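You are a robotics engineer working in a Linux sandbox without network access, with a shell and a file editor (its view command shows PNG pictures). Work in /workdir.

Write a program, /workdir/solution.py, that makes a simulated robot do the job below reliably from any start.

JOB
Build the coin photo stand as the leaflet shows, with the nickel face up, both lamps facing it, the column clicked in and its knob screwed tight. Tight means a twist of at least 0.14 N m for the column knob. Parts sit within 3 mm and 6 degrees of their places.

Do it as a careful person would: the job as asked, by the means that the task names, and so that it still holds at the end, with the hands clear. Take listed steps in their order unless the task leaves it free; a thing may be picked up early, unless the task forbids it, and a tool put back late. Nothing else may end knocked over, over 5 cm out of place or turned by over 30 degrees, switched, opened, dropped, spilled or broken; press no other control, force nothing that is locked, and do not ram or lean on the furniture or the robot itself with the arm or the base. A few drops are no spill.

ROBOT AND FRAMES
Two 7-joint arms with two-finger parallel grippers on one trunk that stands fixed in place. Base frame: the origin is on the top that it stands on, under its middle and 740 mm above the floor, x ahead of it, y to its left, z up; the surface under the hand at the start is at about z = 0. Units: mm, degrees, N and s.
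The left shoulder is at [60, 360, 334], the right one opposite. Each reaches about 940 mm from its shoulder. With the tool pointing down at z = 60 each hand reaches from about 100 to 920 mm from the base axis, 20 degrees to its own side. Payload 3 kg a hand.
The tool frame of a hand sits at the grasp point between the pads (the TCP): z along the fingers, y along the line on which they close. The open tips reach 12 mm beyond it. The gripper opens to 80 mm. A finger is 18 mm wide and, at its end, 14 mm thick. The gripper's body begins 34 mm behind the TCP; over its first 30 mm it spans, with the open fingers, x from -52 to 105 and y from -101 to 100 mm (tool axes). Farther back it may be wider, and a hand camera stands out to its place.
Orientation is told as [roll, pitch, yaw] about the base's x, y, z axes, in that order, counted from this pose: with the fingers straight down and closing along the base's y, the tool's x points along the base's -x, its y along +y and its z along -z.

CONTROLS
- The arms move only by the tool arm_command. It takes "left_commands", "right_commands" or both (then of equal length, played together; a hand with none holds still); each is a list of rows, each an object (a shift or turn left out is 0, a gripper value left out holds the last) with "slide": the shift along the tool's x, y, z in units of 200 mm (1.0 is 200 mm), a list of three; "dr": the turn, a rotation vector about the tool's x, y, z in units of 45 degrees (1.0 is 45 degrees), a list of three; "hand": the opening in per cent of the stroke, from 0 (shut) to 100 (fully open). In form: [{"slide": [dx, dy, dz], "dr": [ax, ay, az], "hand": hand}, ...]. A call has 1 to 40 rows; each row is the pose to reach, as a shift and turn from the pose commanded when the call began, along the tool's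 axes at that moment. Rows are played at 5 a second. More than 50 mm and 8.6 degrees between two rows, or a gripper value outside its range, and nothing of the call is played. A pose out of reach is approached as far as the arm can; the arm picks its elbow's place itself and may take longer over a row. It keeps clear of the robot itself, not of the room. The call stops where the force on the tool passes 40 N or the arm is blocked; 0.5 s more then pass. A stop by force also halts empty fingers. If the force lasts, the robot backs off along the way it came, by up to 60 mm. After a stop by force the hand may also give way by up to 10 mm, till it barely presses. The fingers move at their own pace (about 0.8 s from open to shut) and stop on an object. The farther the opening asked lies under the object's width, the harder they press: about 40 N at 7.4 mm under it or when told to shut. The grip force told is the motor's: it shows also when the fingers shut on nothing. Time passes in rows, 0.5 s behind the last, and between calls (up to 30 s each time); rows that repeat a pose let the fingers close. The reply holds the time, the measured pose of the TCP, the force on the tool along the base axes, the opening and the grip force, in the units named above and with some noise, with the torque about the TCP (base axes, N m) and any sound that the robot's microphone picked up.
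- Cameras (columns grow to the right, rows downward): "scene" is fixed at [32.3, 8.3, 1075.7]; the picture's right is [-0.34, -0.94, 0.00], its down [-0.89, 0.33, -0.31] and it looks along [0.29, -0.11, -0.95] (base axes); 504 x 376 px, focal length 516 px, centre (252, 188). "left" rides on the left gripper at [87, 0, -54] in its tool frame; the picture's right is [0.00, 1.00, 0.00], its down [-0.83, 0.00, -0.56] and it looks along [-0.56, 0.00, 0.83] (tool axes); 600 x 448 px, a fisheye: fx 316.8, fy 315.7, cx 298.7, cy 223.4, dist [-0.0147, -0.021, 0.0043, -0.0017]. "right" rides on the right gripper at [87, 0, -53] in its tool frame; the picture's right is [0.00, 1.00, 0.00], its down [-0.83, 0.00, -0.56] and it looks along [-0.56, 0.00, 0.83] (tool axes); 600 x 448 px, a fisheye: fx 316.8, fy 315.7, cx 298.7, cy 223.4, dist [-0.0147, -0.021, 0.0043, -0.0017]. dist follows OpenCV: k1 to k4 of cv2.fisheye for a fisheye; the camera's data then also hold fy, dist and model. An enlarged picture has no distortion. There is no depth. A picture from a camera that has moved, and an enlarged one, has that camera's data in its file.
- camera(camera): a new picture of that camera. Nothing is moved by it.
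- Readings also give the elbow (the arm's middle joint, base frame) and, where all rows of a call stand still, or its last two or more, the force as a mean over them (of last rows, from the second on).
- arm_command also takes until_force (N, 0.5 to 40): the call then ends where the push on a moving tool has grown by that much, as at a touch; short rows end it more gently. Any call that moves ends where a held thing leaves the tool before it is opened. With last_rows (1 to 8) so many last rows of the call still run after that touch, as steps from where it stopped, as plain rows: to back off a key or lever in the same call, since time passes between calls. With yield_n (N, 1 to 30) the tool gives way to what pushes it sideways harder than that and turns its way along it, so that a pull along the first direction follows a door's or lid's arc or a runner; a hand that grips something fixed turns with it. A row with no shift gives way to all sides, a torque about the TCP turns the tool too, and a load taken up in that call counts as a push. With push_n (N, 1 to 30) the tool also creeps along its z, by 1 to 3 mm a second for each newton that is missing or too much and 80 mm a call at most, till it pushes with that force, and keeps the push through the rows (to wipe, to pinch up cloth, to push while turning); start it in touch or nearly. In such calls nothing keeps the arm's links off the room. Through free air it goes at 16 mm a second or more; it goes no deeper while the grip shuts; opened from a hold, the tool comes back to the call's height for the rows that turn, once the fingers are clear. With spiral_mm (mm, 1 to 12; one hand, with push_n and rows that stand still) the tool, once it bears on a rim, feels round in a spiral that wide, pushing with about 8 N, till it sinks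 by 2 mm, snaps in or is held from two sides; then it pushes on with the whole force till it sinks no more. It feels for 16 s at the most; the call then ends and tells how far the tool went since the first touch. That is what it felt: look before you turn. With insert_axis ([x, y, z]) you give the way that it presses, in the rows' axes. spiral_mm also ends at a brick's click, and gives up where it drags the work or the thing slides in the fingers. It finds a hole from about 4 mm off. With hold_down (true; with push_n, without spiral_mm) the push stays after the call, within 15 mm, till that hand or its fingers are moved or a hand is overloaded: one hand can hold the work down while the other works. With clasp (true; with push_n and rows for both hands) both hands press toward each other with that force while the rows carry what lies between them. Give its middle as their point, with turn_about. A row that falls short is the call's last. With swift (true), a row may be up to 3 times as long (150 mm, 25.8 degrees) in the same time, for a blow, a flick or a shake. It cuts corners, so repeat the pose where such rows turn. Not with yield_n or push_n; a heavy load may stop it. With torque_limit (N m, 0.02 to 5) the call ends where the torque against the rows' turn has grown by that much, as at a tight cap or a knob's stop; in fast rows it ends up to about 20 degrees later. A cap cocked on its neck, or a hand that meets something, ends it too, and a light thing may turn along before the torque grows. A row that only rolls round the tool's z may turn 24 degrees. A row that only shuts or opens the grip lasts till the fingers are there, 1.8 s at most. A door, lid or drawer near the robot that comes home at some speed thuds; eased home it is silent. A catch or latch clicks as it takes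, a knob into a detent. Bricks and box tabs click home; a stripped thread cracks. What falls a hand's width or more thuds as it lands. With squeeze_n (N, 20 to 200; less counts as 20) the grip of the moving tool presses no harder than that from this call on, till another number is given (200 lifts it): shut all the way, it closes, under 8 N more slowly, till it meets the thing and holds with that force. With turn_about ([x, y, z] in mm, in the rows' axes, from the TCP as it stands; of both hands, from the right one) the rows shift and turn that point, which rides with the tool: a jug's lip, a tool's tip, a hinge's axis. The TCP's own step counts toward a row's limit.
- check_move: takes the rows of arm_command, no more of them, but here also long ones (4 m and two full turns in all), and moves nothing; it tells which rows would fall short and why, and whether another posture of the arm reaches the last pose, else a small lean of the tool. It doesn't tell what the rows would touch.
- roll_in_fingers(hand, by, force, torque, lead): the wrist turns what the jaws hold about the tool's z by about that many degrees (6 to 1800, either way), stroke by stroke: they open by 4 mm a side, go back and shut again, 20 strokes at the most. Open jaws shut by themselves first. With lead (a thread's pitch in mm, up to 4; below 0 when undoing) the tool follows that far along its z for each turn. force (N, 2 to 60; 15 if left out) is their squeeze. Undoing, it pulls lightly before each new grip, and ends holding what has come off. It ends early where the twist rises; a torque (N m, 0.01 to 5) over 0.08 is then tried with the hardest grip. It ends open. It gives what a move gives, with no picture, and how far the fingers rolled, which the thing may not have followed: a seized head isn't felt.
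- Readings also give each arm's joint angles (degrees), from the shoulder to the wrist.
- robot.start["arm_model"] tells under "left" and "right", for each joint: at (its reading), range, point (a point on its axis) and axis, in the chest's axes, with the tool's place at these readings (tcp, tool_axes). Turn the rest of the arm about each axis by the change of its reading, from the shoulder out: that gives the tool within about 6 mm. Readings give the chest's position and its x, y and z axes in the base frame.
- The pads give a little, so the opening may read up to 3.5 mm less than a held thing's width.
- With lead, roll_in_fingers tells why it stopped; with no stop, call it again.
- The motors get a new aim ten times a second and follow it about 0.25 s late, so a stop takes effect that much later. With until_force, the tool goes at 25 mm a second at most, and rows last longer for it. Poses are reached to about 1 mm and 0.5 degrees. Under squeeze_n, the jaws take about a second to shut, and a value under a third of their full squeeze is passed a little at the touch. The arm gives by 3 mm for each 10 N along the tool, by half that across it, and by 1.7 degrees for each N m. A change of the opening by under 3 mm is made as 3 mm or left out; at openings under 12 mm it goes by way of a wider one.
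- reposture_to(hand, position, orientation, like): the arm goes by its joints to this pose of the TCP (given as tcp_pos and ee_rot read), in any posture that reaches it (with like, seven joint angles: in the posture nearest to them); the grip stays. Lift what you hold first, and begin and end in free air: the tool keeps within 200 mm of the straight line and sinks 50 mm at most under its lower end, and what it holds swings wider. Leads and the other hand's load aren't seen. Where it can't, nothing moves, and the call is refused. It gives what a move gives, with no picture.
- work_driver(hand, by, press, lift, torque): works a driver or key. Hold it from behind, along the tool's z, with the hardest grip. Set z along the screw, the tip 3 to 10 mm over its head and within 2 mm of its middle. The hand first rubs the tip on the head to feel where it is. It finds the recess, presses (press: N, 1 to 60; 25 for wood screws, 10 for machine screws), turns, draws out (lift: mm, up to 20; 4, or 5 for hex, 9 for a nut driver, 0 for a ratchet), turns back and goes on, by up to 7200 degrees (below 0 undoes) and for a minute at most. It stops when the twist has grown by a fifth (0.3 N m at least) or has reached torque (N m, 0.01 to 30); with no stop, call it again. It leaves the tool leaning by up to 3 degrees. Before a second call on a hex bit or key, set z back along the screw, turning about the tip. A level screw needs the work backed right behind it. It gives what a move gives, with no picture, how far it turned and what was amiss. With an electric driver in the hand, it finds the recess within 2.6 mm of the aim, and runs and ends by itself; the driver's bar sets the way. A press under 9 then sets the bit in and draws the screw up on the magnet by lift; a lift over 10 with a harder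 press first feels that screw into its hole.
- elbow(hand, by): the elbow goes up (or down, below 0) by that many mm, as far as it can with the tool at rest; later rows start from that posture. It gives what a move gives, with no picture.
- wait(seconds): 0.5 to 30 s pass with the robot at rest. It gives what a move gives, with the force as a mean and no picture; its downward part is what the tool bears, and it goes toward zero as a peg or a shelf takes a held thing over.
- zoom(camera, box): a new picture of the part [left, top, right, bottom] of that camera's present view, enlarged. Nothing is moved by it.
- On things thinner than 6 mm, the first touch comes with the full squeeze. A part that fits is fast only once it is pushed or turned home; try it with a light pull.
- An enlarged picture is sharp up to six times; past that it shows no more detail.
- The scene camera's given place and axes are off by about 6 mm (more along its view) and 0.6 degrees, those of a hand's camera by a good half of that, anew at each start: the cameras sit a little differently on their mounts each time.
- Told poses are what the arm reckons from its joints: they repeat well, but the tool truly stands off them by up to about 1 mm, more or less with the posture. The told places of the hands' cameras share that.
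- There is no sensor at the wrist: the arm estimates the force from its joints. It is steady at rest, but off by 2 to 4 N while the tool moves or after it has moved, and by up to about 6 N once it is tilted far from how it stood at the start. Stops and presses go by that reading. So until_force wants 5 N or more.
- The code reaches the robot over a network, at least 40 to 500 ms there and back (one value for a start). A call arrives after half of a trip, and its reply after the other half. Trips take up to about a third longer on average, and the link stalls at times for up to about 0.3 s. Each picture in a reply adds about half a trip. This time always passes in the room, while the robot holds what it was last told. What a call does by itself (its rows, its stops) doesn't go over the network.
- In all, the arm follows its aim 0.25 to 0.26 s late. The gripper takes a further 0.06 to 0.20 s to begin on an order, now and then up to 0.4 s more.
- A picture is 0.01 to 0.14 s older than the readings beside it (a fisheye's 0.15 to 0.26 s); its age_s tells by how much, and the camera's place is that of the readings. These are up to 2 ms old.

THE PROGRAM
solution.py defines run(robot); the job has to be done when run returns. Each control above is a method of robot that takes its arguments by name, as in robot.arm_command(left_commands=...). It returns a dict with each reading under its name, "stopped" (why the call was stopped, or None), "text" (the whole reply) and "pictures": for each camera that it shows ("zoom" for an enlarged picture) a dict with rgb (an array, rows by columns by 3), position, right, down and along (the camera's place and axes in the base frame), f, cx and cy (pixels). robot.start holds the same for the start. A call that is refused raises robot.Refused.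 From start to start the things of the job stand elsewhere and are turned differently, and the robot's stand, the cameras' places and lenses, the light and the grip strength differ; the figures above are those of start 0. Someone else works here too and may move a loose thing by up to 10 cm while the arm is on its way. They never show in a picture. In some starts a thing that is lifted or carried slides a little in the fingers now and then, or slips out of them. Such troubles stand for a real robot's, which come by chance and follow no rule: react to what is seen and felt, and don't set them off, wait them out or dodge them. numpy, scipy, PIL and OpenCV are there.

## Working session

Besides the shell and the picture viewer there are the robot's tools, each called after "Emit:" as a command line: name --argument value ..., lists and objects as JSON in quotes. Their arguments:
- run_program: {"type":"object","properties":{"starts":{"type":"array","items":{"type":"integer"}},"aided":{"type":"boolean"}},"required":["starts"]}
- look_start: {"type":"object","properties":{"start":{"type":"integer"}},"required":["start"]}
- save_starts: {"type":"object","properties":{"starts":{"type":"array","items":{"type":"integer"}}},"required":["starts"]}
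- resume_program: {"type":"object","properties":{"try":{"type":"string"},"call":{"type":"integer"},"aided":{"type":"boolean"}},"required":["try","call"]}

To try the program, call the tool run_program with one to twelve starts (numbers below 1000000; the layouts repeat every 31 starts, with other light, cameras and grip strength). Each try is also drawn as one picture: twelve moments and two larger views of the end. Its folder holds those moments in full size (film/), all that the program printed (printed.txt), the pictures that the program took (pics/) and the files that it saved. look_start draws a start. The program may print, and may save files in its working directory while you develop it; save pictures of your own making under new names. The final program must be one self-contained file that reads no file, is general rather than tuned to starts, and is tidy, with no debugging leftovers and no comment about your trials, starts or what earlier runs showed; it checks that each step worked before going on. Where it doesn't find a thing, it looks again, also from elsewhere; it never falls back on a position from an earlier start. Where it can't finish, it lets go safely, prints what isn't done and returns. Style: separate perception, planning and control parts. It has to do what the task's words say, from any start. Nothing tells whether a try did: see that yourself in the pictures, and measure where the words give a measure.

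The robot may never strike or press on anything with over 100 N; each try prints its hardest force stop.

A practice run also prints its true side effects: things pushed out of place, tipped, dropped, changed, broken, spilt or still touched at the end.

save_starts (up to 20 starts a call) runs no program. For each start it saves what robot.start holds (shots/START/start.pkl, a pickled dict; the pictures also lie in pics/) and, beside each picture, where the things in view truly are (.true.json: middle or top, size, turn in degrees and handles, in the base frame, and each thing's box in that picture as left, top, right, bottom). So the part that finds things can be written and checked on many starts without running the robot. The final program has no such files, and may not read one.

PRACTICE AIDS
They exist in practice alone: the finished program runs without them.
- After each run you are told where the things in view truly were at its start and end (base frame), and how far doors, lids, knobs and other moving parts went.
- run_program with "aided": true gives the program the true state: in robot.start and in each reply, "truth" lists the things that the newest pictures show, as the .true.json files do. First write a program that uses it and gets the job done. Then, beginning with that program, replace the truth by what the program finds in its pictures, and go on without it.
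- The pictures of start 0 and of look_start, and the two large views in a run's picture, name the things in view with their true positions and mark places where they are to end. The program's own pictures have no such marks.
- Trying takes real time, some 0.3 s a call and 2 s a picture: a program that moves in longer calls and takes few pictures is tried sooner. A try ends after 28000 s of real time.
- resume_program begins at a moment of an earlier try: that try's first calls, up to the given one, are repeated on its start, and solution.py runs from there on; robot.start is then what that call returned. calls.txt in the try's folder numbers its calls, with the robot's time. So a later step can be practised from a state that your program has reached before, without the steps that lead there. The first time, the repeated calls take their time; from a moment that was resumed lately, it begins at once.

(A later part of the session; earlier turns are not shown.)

```bash
cd /workdir && cat src/c_view.py src/d_detect.py
```

```text
# ======================================================================================
# Perception: pictures and edges
# ======================================================================================

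# For each colour, against the table's wood: mean and spread of log(R/G), log(B/G), log brightness.
PALETTE = np.array([
    [(0.00, 0.01, -0.10), (0.06, 0.09, 0.40)], [(-0.42, 0.20, -0.70), (0.06, 0.06, 0.35)],
    [(-0.14, 0.20, -1.10), (0.09, 0.13, 0.38)], [(-0.20, 0.36, -0.05), (0.04, 0.05, 0.22)],
    [(-0.17, 0.25, 0.35), (0.06, 0.07, 0.25)], [(0.58, 0.18, -0.35), (0.20, 0.12, 0.45)],
    [(0.24, 0.35, -0.80), (0.12, 0.07, 0.30)], [(-0.45, 0.62, -0.50), (0.16, 0.15, 0.45)]], np.float32)
HEADINGS = 8


def as_bytes(shares):
    return np.rint(255 * shares).astype(np.uint8)


class View:
    """A picture from a hand camera, with the means to project into it and measure its edges."""

    def __init__(self, picture, mount_error, hand_bodies=()):
        self.rgb, self.mount_error = picture["rgb"], mount_error
        axes = np.array([picture["right"], picture["down"], picture["along"]]).T
        self.told = pose(picture["position"], Rotation.from_matrix(axes).as_matrix())
        self.focal = np.array([picture["f"], picture.get("fy", picture["f"])])
        self.middle = np.array([picture["cx"], picture["cy"]]) - 0.5
        self.distortion = picture.get("dist")
        self.size = np.array(self.rgb.shape[1::-1])
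        self.pyramid = [cv2.GaussianBlur(np.log(self.rgb.astype(np.float32) + 14), (0, 0), 0.6)]
        for _ in range(4):
            self.pyramid.append(cv2.pyrDown(self.pyramid[-1]))
        self.edge_maps = {}
        rows, columns = np.indices(self.rgb.shape[:2])
        self.clear = as_bytes(~self.covered(hand_bodies))
        self.clear[:3] = self.clear[-3:] = self.clear[:, :3] = self.clear[:, -3:] = 0
        if self.distortion is not None:
            self.clear[np.hypot(columns - self.middle[0], rows - self.middle[1]) > 0.97 * self.focal[0]] = 0

    @property
    def pose(self):
        return self.told @ self.mount_error

    def covered(self, bodies):
        """The pixels that show any of these bodies."""
        mask = np.zeros((*self.rgb.shape[:2], 1), np.uint8)
        for body in bodies:
            for solid in body.shape.solids:
                pixels = self.project(transform(body.pose, solid.rims()))
                cv2.fillConvexPoly(mask, cv2.convexHull(np.clip(pixels, -9e3, 9e3).astype(np.int32)), 1)
        return mask > 0

    @cached_property
    def colours(self):
        """For each pixel, how likely each colour is."""
        logs = np.log(cv2.GaussianBlur(self.rgb.astype(np.float32), (0, 0), 0.7) + 8)
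        red, green, blue = np.moveaxis(logs, 2, 0)
        features = np.stack([red - green, blue - green, logs.mean(2)], 2)
        wooden = (abs(red - green - 0.3) < 0.19) & (abs(green - blue - 0.55) < 0.25) & (green > 4)
        features -= np.median(features[wooden], 0) if wooden.any() else 0
        misses = np.dstack([length((features - mean) / deviation) for mean, deviation in PALETTE])
        odds = (1 + misses ** 2 / 8) ** -6 / np.sqrt(PALETTE[:, 1].prod(1))
        return as_bytes(odds / odds.sum(2, keepdims=True))

    def edge_map(self, reach):
        """For each pixel and heading, how well an edge shows within `reach` pixels."""
        if reach not in self.edge_maps:
            image = cv2.GaussianBlur(self.pyramid[0], (0, 0), 0.3 + reach / 5)
            dx, dy = (cv2.Sobel(image, -1, *order, scale=(1 + reach / 4) / 8) for order in ((1, 0), (0, 1)))
            angles = np.arange(HEADINGS, dtype=np.float32) * np.pi / HEADINGS
            slopes = np.stack([((np.cos(a) * dy - np.sin(a) * dx) ** 2).sum(2) for a in angles], 2)
            strongest = slopes.max(2, keepdims=True)
            shown = (slopes / (strongest + 1e-9)) ** 3 * strongest / (strongest + 0.07 ** 2)
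            shown = cv2.dilate(shown, cv2.getStructuringElement(cv2.MORPH_ELLIPSE, (reach | 1,) * 2))
            self.edge_maps[reach] = as_bytes(cv2.GaussianBlur(shown, (0, 0), reach / 3))
        return self.edge_maps[reach]

    def sample(self, layers, pixels, layer=slice(None)):
        """The values, from 0 to 1, that layers of bytes hold at some pixels."""
        columns, rows = (np.minimum(np.maximum(pixels[..., axis] + 0.5, 0), self.size[axis] - 1).astype(int)
                         for axis in (0, 1))
        return layers[rows, columns, layer] / np.float32(255)

    def project(self, points):
        camera = self.pose
        local = (points - camera[:3, 3]) @ camera[:3, :3]
        radius = np.hypot(local[..., 0], local[..., 1]) + 1e-9
        angle = np.arctan2(radius, local[..., 2])
        if self.distortion is None:
            stretch = np.tan(np.minimum(angle, 1.5))
        else:
            square, (k1, k2, k3, k4) = np.minimum(angle, 1.2) ** 2, self.distortion
            stretch = angle * (1 + square * (k1 + square * (k2 + square * (k3 + square * k4))))
        return self.middle + self.focal * local[..., :2] * (stretch / radius)[..., None]

    def visible(self, points, blockers=()):
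        """Which points are in the picture and hidden neither by the hand nor by the blockers."""
        seen, eye = self.sample(self.clear, self.project(points), 0) > 0, self.pose[:3, 3]
        ways = unit(points - eye)
        for body in blockers:
            to_body = body.centre - eye
            near = seen & ((ways @ to_body) ** 2 > to_body @ to_body - body.shape.radius ** 2)
            if near.any():
                seen[near] = ~body.hides(points[near], eye)
        return seen

    def edge_points(self, body, blockers=()):
        """A body's visible edge points and their directions, in the body's own frame."""
        points, tangents = body.edges(self.pose[:3, 3])
        seen = self.visible(transform(body.pose, points), blockers)
        return points[seen], tangents[seen]

    def find_edges(self, points, tangents, width):
        """Looks across each expected edge for a real one within about `width` mm.

        Returns the direction of the search, the distance found along it, how well an edge
        shows there (0 to 1) and the size of a pixel in mm.
        """
        across = unit(cross(points - self.pose[:3, 3], tangents))
        pixels = self.project(points)
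        along = unit(self.project(points + 0.1 * tangents) - pixels)
        normal = along[:, ::-1] * (1, -1)
        scale = np.sum((self.project(points + 0.1 * across) - pixels) * normal, axis=1) / 0.1
        normal, scale = normal * np.sign(scale)[:, None], np.abs(scale) + 1e-6
        width_px = max(width * np.median(scale), 0.8)
        step = max(0.8, width_px / 4)
        level = min(int(np.log2(step / 0.8)), len(self.pyramid) - 1)
        steps = np.arange(-int(2.5 * width_px / step) - 2, int(2.5 * width_px / step) + 3) * step
        profile = 0
        for slide in np.arange(-2, 3) * 1.3 * step:
            grid = (pixels + slide * along)[:, None] + steps[:, None] * normal[:, None]
            profile = profile + cv2.remap(self.pyramid[level], (grid / 2 ** level).astype(np.float32),
                                          None, cv2.INTER_LINEAR, borderMode=cv2.BORDER_REPLICATE)
        slope = length(profile[:, 2:] - profile[:, :-2]) / 5
        before, peak, after = slope[:, :-2], slope[:, 1:-1], slope[:, 2:]
        is_peak = (peak > before) & (peak >= after)
        bend = np.where(is_peak, before - 2 * peak + after, -1)
        where = steps[2:-2] + is_peak * step * (before - after) / (2 * bend)
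        weights = is_peak * peak ** 2 / (peak ** 2 + 0.12 ** 2) * np.exp(-(where / width_px) ** 2 / 2)
        offsets = (weights ** 2 * where).sum(1) / ((weights ** 2).sum(1) + 1e-9) / scale
        return across, offsets, weights.max(1), 1 / scale


def edge_equations(view, body, edges, width, frame):
    """The normal equations for the twist, in `frame`, that brings a body onto a view's edges."""
    points, tangents = transform(body.pose, edges[0]), edges[1] @ body.pose[:3, :3].T
    if len(points) == 0:
        return np.zeros((0, 6)), np.zeros(0), np.zeros(0), np.zeros(0)
    across, offsets, strength, pixel = view.find_edges(points, tangents, width)
    across = across @ frame[:3, :3]
    lever = np.radians(cross(transform(inverse(frame), points), across))
    weights = strength / (0.3 ** 2 + (0.6 * pixel) ** 2 + (0.5 * width) ** 2) / 4
    return np.hstack([across, lever]), offsets, weights, strength


def fit_pose(body, views, widths, prior, spreads, blockers=(), axes=np.eye(3)):
    """Moves a body till its edges meet those in the views; returns the share that they support.

    `prior` is the expected pose and `spreads` how far it may be off, along and about `axes`.
    """
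    stiffness = np.diag(1 / np.square(spreads))
    if body.kind.round:
        stiffness[3:, 3:] += 100 * np.outer(prior[:3, 2] @ axes, prior[:3, 2] @ axes)
    strengths = [np.zeros(0)]
    for width in widths:
        edges = [view.edge_points(body, blockers) for view in views]
        for _ in range(3):
            frame = pose(body.centre, axes)
            back = pose_to_twist(inverse(frame) @ prior @ inverse(body.pose) @ frame)
            matrix, vector, strengths = stiffness.copy(), stiffness @ back, [np.zeros(0)]
            for view, seen in zip(views, edges):
                rows, offsets, weights, strength = edge_equations(view, body, seen, width, frame)
                matrix += rows.T @ (rows * weights[:, None])
                vector += rows.T @ (offsets * weights)
                strengths.append(strength)
            twist = np.linalg.solve(matrix, vector)
            body.pose = frame @ twist_to_pose(twist) @ inverse(frame) @ body.pose
            if np.abs(twist).max() < 0.04 * width:
                break
    strengths = np.concatenate(strengths)
    return strengths.sum() / (len(strengths) + 10)


def calibrate(base, views, widths, blockers=()):
    """Finds how the cameras sit on their mounts, and the base's pose, from views of the base."""
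    errors = list({id(view.mount_error): view.mount_error for view in views}.values())
    spreads = np.concatenate([(50, 50, 0.3, 0.05, 0.05, 20), *[(3, 3, 6, 0.4, 0.4, 0.4)] * len(errors)])
    stiffness = 1 / np.square(spreads)
    for width in np.repeat(widths, 2):
        frame = pose(base.centre)
        level = pose(base.pose[:3, 3] * (1, 1, 0), (align(base.pose[:3, 2], Z) @ base.pose)[:3, :3])
        back = [pose_to_twist(inverse(frame) @ level @ inverse(base.pose) @ frame)]
        back += [-pose_to_twist(error) for error in errors]
        matrix, vector = np.diag(stiffness), stiffness * np.concatenate(back)
        for view in views:
            edges = view.edge_points(base, blockers)
            rows, offsets, weights, _ = edge_equations(view, base, edges, width, frame)
            own = -edge_equations(view, base, edges, width, view.pose)[0]
            rows = np.hstack([rows, *(own * (error is view.mount_error) for error in errors)])
            matrix += rows.T @ (rows * weights[:, None])
            vector += rows.T @ (offsets * weights)
        first, *others = np.linalg.solve(matrix, vector).reshape(-1, 6)
        base.pose = frame @ twist_to_pose(first) @ inverse(frame) @ base.pose
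        for error, twist in zip(errors, others):
            error[:] = error @ twist_to_pose(twist)


# ======================================================================================
# Perception: finding things
# ======================================================================================

FOUND = 0.42
WORK_AREA = (np.arange(100.0, 700.0, 4), np.arange(-680.0, 640.0, 4))


def resting(kind, rotation, place, floor):
    """The pose of a thing that rests on a floor, with its centre over a place."""
    centre = transform(rotation, kind.shape.centre)
    lowest = transform(rotation, kind.shape.vertices)[:, 2].min()
    return shift(place[0] - centre[0], place[1] - centre[1], floor - lowest) @ rotation


def thin_out(count, limit):
    return np.linspace(0, count - 1, min(count, limit)).astype(int)


def headings_of(directions):
    return np.rint(np.arctan2(directions[..., 1], directions[..., 0]) * HEADINGS / np.pi).astype(int) % HEADINGS


def colour_seeds(kind, views, known, limit):
    """Places where the views agree on a patch of a thing's colours that no known thing explains."""
    colours = list({solid.colours[0] for solid in kind.shape.solids if solid.colours} - {WOOD})
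    heights = ([z for z in (8.0, 20, 34, 48, 72) if z < 2 * kind.shape.radius] if kind.seats
               else [transform(kind.rests[0], kind.shape.centre)[2]])
    grid = np.stack(np.meshgrid(*WORK_AREA, heights, indexing="ij"), -1)
    explained = [ROBOT_FEET, *(thing for thing in known if thing.kind.seats or thing.kind is LEAFLET)]
    total = 0
    for view in views:
        clear = view.clear[..., 0] * ~ndimage.binary_dilation(view.covered(explained)[..., 0], iterations=3)
        patches = as_bytes(np.sqrt(np.minimum(view.colours[..., colours].sum(2) / 255, 1)))
        layers = np.dstack([patches, view.edge_map(4).max(2) if kind.seats else clear, clear])
        total = total + view.sample(layers & clear[..., None], view.project(grid))
    patches, edges = (total[..., layer] / (total[..., 2] + 0.5) for layer in (0, 1))
    patches = patches ** 3 * edges
    for thing in known:
        near = patches > 0.02
        patches[near] *= thing.distance(grid[near]) > (5 if thing.kind is BASE else -1)
    blur = np.sort(kind.shape.high - kind.shape.low)[1] / 9
    best = ndimage.gaussian_filter(patches, (blur, blur, 0)).max(2)
    peaks = (best == ndimage.maximum_filter(best, int(2 * blur) + 1)) & (best > 0.05 * best.max())
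    return grid[:, :, 0][peaks][np.argsort(-best[peaks])[:limit]]


def match(thing, view, offsets, tolerance, blockers, limit):
    """How well a thing, moved by each offset, meets a view's edges and colours; and its share in view."""
    eye, centre = view.pose[:3, 3], thing.centre
    shifts = (view.project(centre + offsets) - view.project(centre))[:, None]
    points, tangents = thing.edges(eye)
    some = thin_out(len(points), limit)
    points, tangents = transform(thing.pose, points[some]), tangents[some] @ thing.pose[:3, :3].T
    seen = view.visible(points, blockers)
    if seen.sum() < 8:
        return np.zeros(len(offsets)), 0.0
    points, tangents = points[seen], tangents[seen]
    pixels = view.project(points)
    headings = headings_of(view.project(points + tangents) - pixels)
    reach = 2 ** round(np.log2(max(2, tolerance * view.focal[0] / length(centre - eye))))
    score = view.sample(view.edge_map(reach), pixels + shifts, headings).mean(1)
    if thing.kind.paint is not None:
        skin, paint = thing.kind.paint
        some = thin_out(len(skin), 2 * limit)
        skin, paint = transform(thing.pose, skin[some]), paint[some]
        shown = view.visible(skin, (thing, *blockers))
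        inside = view.sample(view.colours, view.project(skin[shown]) + shifts)
        inside = (inside * paint[shown]).sum((1, 2)) / (shown.sum() + 1e-6)
        across = 1.6 * tolerance * unit(cross(points - eye, tangents))
        halo = np.concatenate([points + across, points - across])
        halo = halo[~thing.hides(2 * halo - eye, eye, 0)]
        outside = view.sample(view.colours, view.project(halo) + shifts, thing.shape.solids[0].colours[0])
        score = score * (0.15 + inside) * (1 - outside.sum(1) / (len(halo) + 1))
    return score, seen.mean()


def rate(thing, views, blockers, offsets=np.zeros((1, 3)), tolerance=2.5, limit=200):
    scores, shares = zip(*(match(thing, view, offsets, tolerance, blockers, limit) for view in views))
    return np.square(shares) @ np.array(scores) / (np.square(shares).sum() + 0.1)


def best_views(kind, place, views, count):
    """The wide views that show the most of a thing's surroundings, from nearest."""
    around = place * (1, 1, 0) + 0.6 * kind.shape.radius * np.array([X, -X, Y, -Y, Z, 0 * Z])
    worth = {view: view.visible(around).mean() ** 2 / length(view.pose[:3, 3] - place)
             for view in views if view.distortion is not None}
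    return [view for view in sorted(worth, key=worth.get, reverse=True)[:count] if worth[view]]


def slide(things, views, tolerance, steps):
    """Each thing with its score, shifted over the table to where it fits best."""
    offsets = tolerance * np.array([(x, y, 0) for x in range(-steps, steps + 1)
                                    for y in range(-steps, steps + 1)])
    scores = [rate(thing, views, (), offsets, tolerance, 50) for thing in things]
    return [(score.max(), thing.at(pose(offsets[score.argmax()]) @ thing.pose))
            for score, thing in zip(scores, things)]


def trials(kind, rest, seed, tolerance, floor):
    """A thing at a seed in all the headings that can be told apart."""
    upright = abs(rest[2, 2]) > 0.999
    reach = length(((kind.shape.vertices - kind.shape.centre) @ rest[:3, :3].T)[:, :2]).max()
    span = 360 / kind.symmetry if upright else 180 if kind.reversible and kind.symmetry > 1 else 360
    headings = [0] if upright and kind.round else spread(0, span, 150 * tolerance / reach)
    return [Thing(kind, resting(kind, turn(Z, heading) @ rest, seed, floor)) for heading in headings]


def ranked(scored):
    return sorted(scored, key=lambda entry: -entry[0])


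def search(kind, views, known, seeds, rests, count=1):
    """The things of a kind near these seeds that fit the views best, each with its score."""
    tolerance = np.clip(kind.shape.radius / 14, 3, 12)
    if kind is BASE:
        known = [other for other in known if other.seat is None]
    blockers = [other for other in known if other.shape.high[2] > 30]
    guesses, fitted, chosen = [], [], []
    for seed in seeds:
        near = best_views(kind, seed, views, 3)
        on_base = any(other.kind is BASE and other.distance(seed * (1, 1, 0) + 12 * Z) < 0 for other in known)
        floor = 0 if not kind.seats else BASE.shape.solids[0].z1 if on_base else BOARD_TOP / 2
        for rest in rests if near else ():
            guesses += ranked(slide(trials(kind, rest, seed, tolerance, floor), near, tolerance, 8))[:3]
    for _, thing in ranked(guesses)[:8 * count]:
        near = best_views(kind, thing.centre, views, 5)
        if not near:
            continue
        if tolerance > 5:
            turned = [thing.at(about(thing.centre, turn(Z, by)) @ thing.pose) for by in range(-8, 9, 2)]
            thing = ranked(slide(turned, near, 4, round(tolerance / 2)))[0][1]
        lean, rise = (8, 4) if kind.seats else (0.1, 0.3)
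        fit_pose(thing, near, (3, 1.8, 1), thing.pose, (20, 20, rise, lean, lean, 20), blockers)
        thing.views = near
        if not overlaps(thing, known):
            fitted.append((rate(thing, near, blockers)[0], thing))
    for score, thing in ranked(fitted):
        if len(chosen) < count and not overlaps(thing, [other for _, other in chosen]):
            chosen.append((score, thing))
    return chosen


def find(kind, views, known, count=1, hints=()):
    """The things of a kind that the views show, each with its score; fewer if some don't show."""
    if kind is COLUMN:
        seeds = [(thing.pose @ COLUMN_HOLDER)[:3, 3] for thing in known if thing.kind is CAMERA_BOARD]
        seeds += [hint + 45 * (x * X + y * Y) for hint in hints for x in range(-2, 3) for y in range(-2, 3)]
    elif kind is LEAFLET:       # its colour also fills the space behind it
        seeds = [seed - nearer * X for seed in colour_seeds(kind, views, known, 3) for nearer in (130, 50, 210)]
    else:
        seeds = [*hints, *colour_seeds(kind, views, known, 14)]
    usual = 8 if kind.round else 2 + count
    found = []
    for some, rests in ((seeds[:usual], kind.rests), (seeds[usual:], kind.rests), (seeds, kind.rare_rests)):
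        if len(found) < count:
            others = [*known, *(thing for _, thing in found)]
            found += [(score, thing) for score, thing in search(kind, views, others, some, rests, count)
                      if score > FOUND]
    return ranked(found)[:count]


def overlaps(thing, others):
    """Whether a good part of a thing lies inside others, or the other way round."""
    def buried(one, other):
        return np.mean(other.distance(transform(one.pose, one.shape.skin[0])) < 0) > 0.25
    return any(buried(thing, other) and other.kind.seats or other.distance(thing.centre) < -1.5
               or other.kind.seats and buried(other, thing) for other in others)


def find_wall(views):
    """Where the wall on the right meets the table."""
    line = np.stack(np.meshgrid(np.arange(180.0, 740, 8), np.arange(NEAREST_WALL + 20, -900, -3), [0]), -1)[:, :, 0]
    shown = count = 0
    for view in views:
        pixels = view.project(line)
        seen = view.sample(view.clear, pixels, 0)
        shown += (seen * view.sample(view.edge_map(4), pixels, headings_of(view.project(line + X) - pixels))).sum(1)
        count += seen.sum(1)
    score = shown / (count + 10)
    return line[score.argmax(), 0, 1] + 10 if score.max() > 0.55 else NEAREST_WALL
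```

```bash
cd /workdir && cat src/e_track.py src/f_kin.py src/h_control.py
```

```text
# ======================================================================================
# Perception: measuring things from near
# ======================================================================================


def same_poses(thing):
    """The poses that all describe a thing as it lies."""
    ends = [thing.pose]
    if thing.kind.reversible:
        ends.append(thing.pose @ about(thing.shape.centre, turn(Y, 180)))
    return [end @ twin for end in ends for twin in thing.kind.twins]


def settled(thing):
    """The nearest pose in which a thing rests flat on the table or on a board."""
    kind = thing.kind
    place, rest = min(itertools.product(same_poses(thing), kind.rests + kind.rare_rests),
                      key=lambda pair: angle_between(pair[0][2, :3], pair[1][2, :3]))
    rotation = align(place[:3, :3] @ rest[2, :3], Z) @ pose(rotation=place[:3, :3])
    flat = min((resting(kind, rotation, thing.centre, floor) for floor in (0, BOARD_TOP)),
               key=lambda flat: abs(transform(flat, kind.shape.centre)[2] - thing.centre[2]))
    return flat @ inverse(place) @ thing.pose


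def is_flat(thing, lean=9):
    flat = thing.at(settled(thing))
    return angle_between(flat.pose[2, :3], thing.pose[2, :3]) < lean and abs(flat.centre[2] - thing.centre[2]) < 5


def unroll(thing):
    """Turns a round thing about its axis till its x lies level."""
    if thing.kind.round and abs(thing.pose[2, 2]) < 0.999:
        thing.pose = thing.pose @ turn(Z, np.degrees(np.arctan2(-thing.pose[2, 0], thing.pose[2, 1] + 1e-9)))


def sunk(thing, blockers):
    """How deep a thing's model reaches into the table or into the body of another thing."""
    corners = transform(thing.pose, thing.shape.vertices)
    gaps = [body.shape.solids[0].distance(transform(inverse(body.pose), corners)) for body in blockers]
    return -np.min([corners[:, 2], *gaps])


def measure(thing, views, blockers):
    """Refines a loose thing's pose; returns the share of its edges that the views support."""
    free = thing.at(thing.pose)
    tried = [(fit_pose(free, views, (1.8, 1, 0.6), thing.pose, (3, 3, 2, 4, 4, 8), blockers), free)]
    for flat in map(settled, filter(is_flat, (thing, free))):
        level = thing.at(flat)
        support = fit_pose(level, views, (3, 1.8, 1, 0.6), flat, (20, 20, 0.2, 0.05, 0.05, 20), blockers)
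        tried.append((support + 0.05, level))
    support, best = max(tried, key=lambda entry: entry[0] - 0.04 * max(1, sunk(entry[1], blockers)))
    thing.pose = best.pose
    return support


def turn_lamp_right(lamp, views, blockers):
    """Turns a lamp's model so that its bright panel is where the views show it."""
    face = np.array([(x, 8.6, z) for x in spread(-12, 12, 6) for z in spread(30, 64, 6)])
    evidence = 0.0
    for side, place in ((1, lamp.pose), (-1, lamp.pose @ turn(Z, 180))):
        points = transform(place, face)
        for view in views:
            seen = view.visible(points, blockers)
            facing = unit(view.pose[:3, 3] - points.mean(0)) @ place[:3, 1]
            if view.distortion is not None and facing > 0.15 and seen.any():
                colours = view.sample(view.colours, view.project(points[seen])).mean(0)
                evidence += side * facing * seen.mean() * (1 - 2 * colours[[BLACK, FELT, PLUM]].sum())
    if evidence < 0:
        lamp.pose = lamp.pose @ turn(Z, 180)


def measure_held(part, tool, views, blockers):
    """Refines the pose of a part in the fingers, where it may have slid; returns its support."""
    axes, expected, tried = tool[:3, :3], part.pose, []
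    for slid, tipped in ((0, 0), (4, 0), (9, 0), (15, 0), (2, 8), (2, -8), (3, 18), (3, -18)):
        trial = part.at(pose(-slid * way_out(tool)) @ about(tool[:3, 3], turn(axes[:, 1], tipped)) @ expected)
        support = fit_pose(trial, views, (2, 1.2, 0.7, 0.45), trial.pose, (2, 1, 2, 0.7, 3, 0.7), blockers, axes)
        edges = sum(len(view.edge_points(trial, blockers)[0]) for view in views)
        tried.append((np.sqrt(edges) * (support - 0.35 - 0.04 * bool(tried)), support, trial.pose))
    _, support, part.pose = ranked(tried)[0]
    return support


def measure_base(base, views, blockers):
    """Refines the pose of the base, which stands flat on the table; returns its support."""
    level = pose(base.pose[:3, 3] * (1, 1, 0), (align(base.pose[:3, 2], Z) @ base.pose)[:3, :3])
    for widths in ((3, 1.8, 1, 0.5), (12, 8, 5, 3, 1.8, 1, 0.5)):
        support = fit_pose(base, views, widths, level, (widths[0], widths[0], 0.3, 0.08, 0.08, 3), blockers)
        if support > 0.55:
            break
    return support


def find_at_seat(kind, goal, views, blockers):
    """The part that the views show in a seat or on the way down to it, or None."""
    tried = []
    for height in np.linspace(0, kind.entry, 3 + kind.entry // 20):
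        trial = Thing(kind, shift(z=height) @ goal)
        support = fit_pose(trial, views, (3, 1.8, 1, 0.5), trial.pose, (0.4, 0.4, 4, 1, 1, 2), blockers)
        tried.append((support - 0.04 * bool(tried), trial))
    support, part = ranked(tried)[0]
    note("seated", support, pose_to_twist(inverse(goal) @ part.pose))
    if kind is LAMP:
        turn_lamp_right(part, views, blockers)
    return part if support > 0.5 and part.pose[2, 3] > goal[2, 3] - 4 else None


def is_home(part, goal):
    """Whether a part is at its goal, all the way down and turned the right way."""
    off = pose_to_twist(inverse(goal) @ part.pose)
    return length(off[:2]) < 3 and off[2] < 3 and length(off[3:]) < 6


def has_left(thing, views, blockers):
    """Whether the views that show a thing's place well agree that it isn't there."""
    views = [view for view in views if length(view.pose[:3, 3] - thing.centre) < 420
             and len(view.edge_points(thing, blockers)[0]) > 0.6 * len(thing.edges(view.pose[:3, 3])[0])]
    return bool(views) and all(
        fit_pose(thing.at(thing.pose), [view], (3, 1.8, 1), thing.pose, (2, 2, 1, 1, 1, 2), blockers) < 0.3
        for view in views)


# ======================================================================================
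# Planning: the arms' kinematics
# ======================================================================================

SIDES = {"left": 1, "right": -1}
JOINT_AXES = (2, 1, 2, 1, 2, 1, 2)
LINKS = np.array([(0, 0, 0), (0, 0, 0), (0, 0, 316), (82.5, 0, 0), (-82.5, 0, 384), (0, 0, 0), (-88, 0, 0)])
TOOL_LENGTH = 207.0
JOINT_LOW = np.array([-164, -99, -164, 6, -164, -33, -209.0])
JOINT_HIGH = np.array([164, 99, 164, 174, 164, 179, 119.0])
PARKED = np.array([0, -35, 0, 105, 0, 110, -45.0])
READY = np.array([0, -25, 0, 135, 0, 70, -45.0])
CAMERA_MOUNT = shift(87, 0, -54) @ turn(Y, -34.2) @ turn(Z, 90)
# Balls that cover an arm: the joint that carries each, its centre there and its radius.
ARM_BALLS = ((2, (0, 0, -70), 62), (2, (0, 0, 0), 62), (3, (0, 55, 0), 68), (3, (0, -55, 0), 68),
             (3, (-82, 0, 70), 62), (3, (-82, 0, 160), 62), (3, (-82, 0, 240), 75),
             (4, (0, 50, -80), 58), (4, (0, -50, -80), 58), (4, (0, 65, 0), 64), (4, (0, -65, 0), 64),
             (5, (-45, 0, 0), 70), (6, (0, 0, -5), 62))
BALL_RADII = np.array([radius for _, _, radius in ARM_BALLS], float)


def shoulder(side):
    return np.array([60, 360 * SIDES[side], 334.0])


def spins(axis, angles):
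    """Rotations about a coordinate axis by angles in radians."""
    first, second = (axis + 1) % 3, (axis + 2) % 3
    matrices = np.zeros((len(angles), 3, 3))
    matrices[:, axis, axis] = 1
    matrices[:, first, first] = matrices[:, second, second] = np.cos(angles)
    matrices[:, second, first], matrices[:, first, second] = np.sin(angles), -np.sin(angles)
    return matrices


def forward(side, postures):
    """For each posture, the tool's pose and the centres of the balls that cover the arm."""
    angles = np.radians(np.atleast_2d(postures))
    angles[:, ::2] *= -SIDES[side]
    place, axes, frames = shoulder(side), np.eye(3), []
    for axis, link, angle in zip(JOINT_AXES, LINKS, angles.T):
        place, axes = place + axes @ link, axes @ spins(axis, angle)
        frames.append((place, axes))
    tools = np.tile(np.eye(4), (len(angles), 1, 1))
    tools[:, :3, :3], tools[:, :3, 3] = axes, place + TOOL_LENGTH * axes[:, :, 2]
    return tools, np.stack([frames[joint][0] + frames[joint][1] @ centre for joint, centre, _ in ARM_BALLS], 1)


def postures_for(side, tool, last_joint=np.arange(-204, 116, 4.0)):
    """The postures that reach a tool pose, solved in closed form for each angle of the last joint."""
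    mirror = np.array([1, -SIDES[side], 1])
    axes, place = tool[:3, :3] * mirror * mirror[:, None], (tool[:3, 3] - shoulder(side)) * mirror
    q7 = np.radians(last_joint)
    hand = axes @ spins(2, -q7)
    wrist = place - TOOL_LENGTH * axes[:, 2] - hand @ LINKS[6]
    upper, lower = LINKS[2] + LINKS[3], LINKS[4]
    found = []
    with np.errstate(invalid="ignore"):
        bend = (length(wrist) ** 2 - upper @ upper - lower @ lower) / (2 * length(upper) * length(lower))
        q4 = np.arccos(bend) + np.radians(angle_between(upper, lower))
        in_forearm, in_hand = upper @ spins(1, q4) + lower, np.einsum("nji,nj->ni", hand, wrist)
        swing = np.arccos(in_forearm[:, 2] / np.hypot(in_hand[:, 0], in_hand[:, 2]))
        for q6 in np.array([swing, -swing]) - np.arctan2(in_hand[:, 0], in_hand[:, 2]):
            in_wrist = np.einsum("nij,nj->ni", spins(1, q6), in_hand)
            q5 = np.arctan2(in_forearm[:, 1], in_forearm[:, 0]) - np.arctan2(in_wrist[:, 1], in_wrist[:, 0])
            arm = hand @ spins(1, -q6) @ spins(2, -q5) @ spins(1, -q4)
            for sign in (1, -1):
                q1 = np.arctan2(sign * arm[:, 1, 2], sign * arm[:, 0, 2])
                q3 = np.arctan2(sign * arm[:, 2, 1], -sign * arm[:, 2, 0])
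                angles = np.degrees([q1, sign * np.arccos(arm[:, 2, 2]), q3, q4, q5, q6])
                found.append(np.vstack([(angles + 180) % 360 - 180, last_joint]).T)
    found = np.concatenate(found)
    return found[np.all((found > JOINT_LOW + 4) & (found < JOINT_HIGH - 4), axis=1)]


def posture_near(side, tool, posture):
    """The posture for a tool pose that is nearest to a given one, or None."""
    found = postures_for(side, tool, posture[6] + np.arange(-40, 40.1, 1))
    return found[length(found - posture).argmin()] if len(found) else None


def strain(postures):
    """How unwelcome postures are: twisted, near the joints' stops or nearly stretched."""
    room = np.minimum(postures - JOINT_LOW, JOINT_HIGH - postures)
    return ((postures[:, 2] / 70) ** 2 + (postures[:, 4] / 120) ** 2 + (postures[:, 0] / 120) ** 2
            + (np.maximum(0, 22 - room) ** 2).sum(1) / 120 + np.maximum(0, 55 - postures[:, 3]) / 10)


# ======================================================================================
# Control: one arm
# ======================================================================================

STROKE = 80.0
FAST, SLOW, CREEP = 30.0, 5.0, 2.0      # mm for each row of a move
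GIVE = 0.35                             # mm by which an arm yields to each newton


class Setback(Exception):
    """A step did not go as planned."""


class NoWay(Setback):
    """An arm can't get to a place."""


class Misplaced(Setback):
    """A thing is not where it was."""

    def __init__(self, thing):
        super().__init__(f"the {thing.kind.name} is not where it was")
        self.thing = thing


class Arm:
    """An arm with its gripper and its camera."""

    def __init__(self, robot, side, world):
        self.robot, self.side, self.world = robot, side, world
        self.mount_error = np.eye(4)
        self.held = self.hold = self.width = None       # the part in the fingers, its pose there, its width
        self.commanded, self.heard = np.eye(4), ""
        self.slack = 0.0        # how far a push has left the robot's own aim under the commanded pose
        self.read(robot.start)

    @property
    def load(self):
        """The held part as a body in the tool frame, or None."""
        return self.held and Body(self.held.shape, self.hold)

    def read(self, reply):
        """Takes in a reply's readings and notices a part that has left the fingers."""
        def value(name):
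            return np.array(reply[f"{self.side}_{name}"], float)

        rotation = Rotation.from_euler("xyz", value("ee_rot"), degrees=True).as_matrix()
        self.tool = pose(value("tcp_pos"), rotation) @ DOWN
        self.opening, self.force = float(value("gripper_width")), value("force")
        self.stopped, self.text = reply["stopped"], reply["text"]
        self.world.postures[self.side] = self.posture = value("joint angles")
        self.heard += " ".join(line for line in self.text.splitlines() if line.startswith("heard"))
        if apart(self.commanded, self.tool) > 2:
            self.commanded = self.tool
        if self.held:
            part, self.held.pose = self.held, self.tool @ self.hold
            if self.opening < self.width - 6:
                self.held = None
                raise Misplaced(part)

    def command(self, rows, **options):
        self.read(self.robot.arm_command(**{f"{self.side}_commands": rows}, **options))

    def rest(self, seconds):
        self.read(self.robot.wait(seconds=seconds))

    def rows_for(self, tools):
        steps = [pose_to_twist(inverse(raised(self.commanded, -self.slack)) @ tool) for tool in tools]
        return [{"slide": list(step[:3] / 200), "dr": list(step[3:] / 45)} for step in steps]

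    def follow(self, tools, **options):
        """Moves the tool through poses that lie close together; returns whether nothing stopped it."""
        rows = self.rows_for(tools)
        self.commanded, self.slack = tools[-1], 0
        self.command(rows, **options)
        return not self.stopped

    def move(self, goal, pace=FAST, **options):
        """Moves the tool along a straight line; returns whether nothing stopped it."""
        start = self.commanded
        twist = pose_to_twist(inverse(start) @ goal)
        count = int(max(length(twist[:3]) / pace, length(twist[3:]) / min(pace, 6))) + 1
        line = [start @ twist_to_pose(twist * (index + 1) / count) for index in range(count)]
        if all(self.follow(line[first:first + 40], **options) for first in range(0, count, 40)):
            return True
        done = (inverse(start) @ self.tool)[:3, 3] @ twist[:3] / (twist[:3] @ twist[:3] + 1e-9)
        self.commanded = start @ twist_to_pose(twist * np.clip(done, 0, 1))
        self.rest(0.5)
        return False

    def go(self, goal, pace=FAST):
        """A straight move that is to meet nothing."""
        for _ in range(3):
            if not self.move(goal, pace):
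                raise Setback("the hand met something")
            if apart(self.tool, goal) < 3:
                return
        raise NoWay("the arm falls short")

    def travel(self, tool, like):
        """Goes round the obstacles to a tool pose, in the posture that is nearest to a given one."""
        goal, refused = posture_near(self.side, tool, like), []
        obstacles = self.world.obstacles(self.side, self.held, parked=False)
        for _ in range(0 if goal is None else 8):
            route = Router(self.side, self.posture, goal, self.opening, self.load, obstacles, refused).plan()
            if route is None:
                break
            try:
                for posture in waypoints(self.side, route):
                    self.take_posture(posture)
                return
            except self.robot.Refused:
                if not self.steer(posture, obstacles):
                    refused.append(posture)
                elif apart(self.tool, tool) < 4:
                    return
        raise NoWay("the arm finds no way there")

    def steer(self, posture, obstacles):
        """Leads only the tool along the way to a posture; returns whether it got there."""
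        tools = tool_path(self.side, self.posture, posture)
        verdict = self.robot.check_move(**{f"{self.side}_commands": self.rows_for(tools[::-2][::-1])})
        if "fall short" in verdict["text"]:
            return False
        room = min(15, arm_room(self.side, self.posture, obstacles)[0] - 5)
        for some in (tools[first:first + 4] for first in range(0, len(tools), 4)):
            if not self.follow(some):
                raise Setback("the arm met something")
            if apart(self.tool, some[-1]) > 4 or arm_room(self.side, self.posture, obstacles)[0] < room:
                return False
        return True

    def take_posture(self, posture):
        tool = forward(self.side, posture)[0][0]
        angles = Rotation.from_matrix((tool @ DOWN)[:3, :3]).as_euler("xyz", degrees=True)
        reply = self.robot.reposture_to(hand=self.side, position=list(tool[:3, 3]), orientation=list(angles),
                                        like=list(posture))
        self.commanded, self.slack = tool, 0
        self.read(reply)
        if self.stopped:
            self.rest(1)
            raise Setback("the arm met something")

    def park(self):
        if np.abs(self.posture - PARKED).max() > 8:
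            self.travel(forward(self.side, PARKED)[0][0], PARKED)

    def open(self, opening):
        self.held = None
        self.command([{"hand": 100 * min(opening / STROKE, 1)}])

    def take(self, part, width, place):
        """Shuts the fingers on a part, which that brings to a given pose."""
        self.command([{"hand": 0}] * 4, squeeze_n=part.kind.squeeze)
        if not -4.5 < self.opening - width < 2.5:
            raise Setback(f"the fingers did not close on the {part.kind.name}")
        self.held, self.hold, self.width, part.pose = part, inverse(self.tool) @ place, self.opening, place

    def press(self, force, rows, **options):
        """Pushes straight down."""
        self.command([{}] * min(rows, 40), push_n=force, insert_axis=list(-self.tool[2, :3]), **options)
        self.commanded, self.slack = self.tool, GIVE * max(0, self.force[2])

    def screw(self, torque, lead):
        """Turns what the fingers hold, for a while or till it is tight."""
        self.held, self.slack = None, 0
        self.read(self.robot.roll_in_fingers(hand=self.side, by=1800, force=20, torque=torque, lead=lead))
        self.commanded = self.tool

    def look(self, *details):
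        """A wide view, and an enlarged one of each detail, which is a point and a radius."""
        self.rest(0.5)
        hand = [Body(fingers(self.opening), self.tool), Body(PALM, self.tool)]
        wide = View(self.robot.camera(camera=self.side)["pictures"][self.side], self.mount_error, hand)
        views = [wide]
        for point, radius in details:
            middle = wide.project(point)
            half = max(30, radius * wide.focal[0] / length(point - wide.pose[:3, 3]))
            corners = np.clip([middle - half, middle + half], 0, wide.size)
            if np.all(corners[1] - corners[0] > 30):
                reply = self.robot.zoom(camera=self.side, box=[int(value) for value in corners.flat])
                views.append(View(reply["pictures"]["zoom"], self.mount_error, hand))
        return views
```

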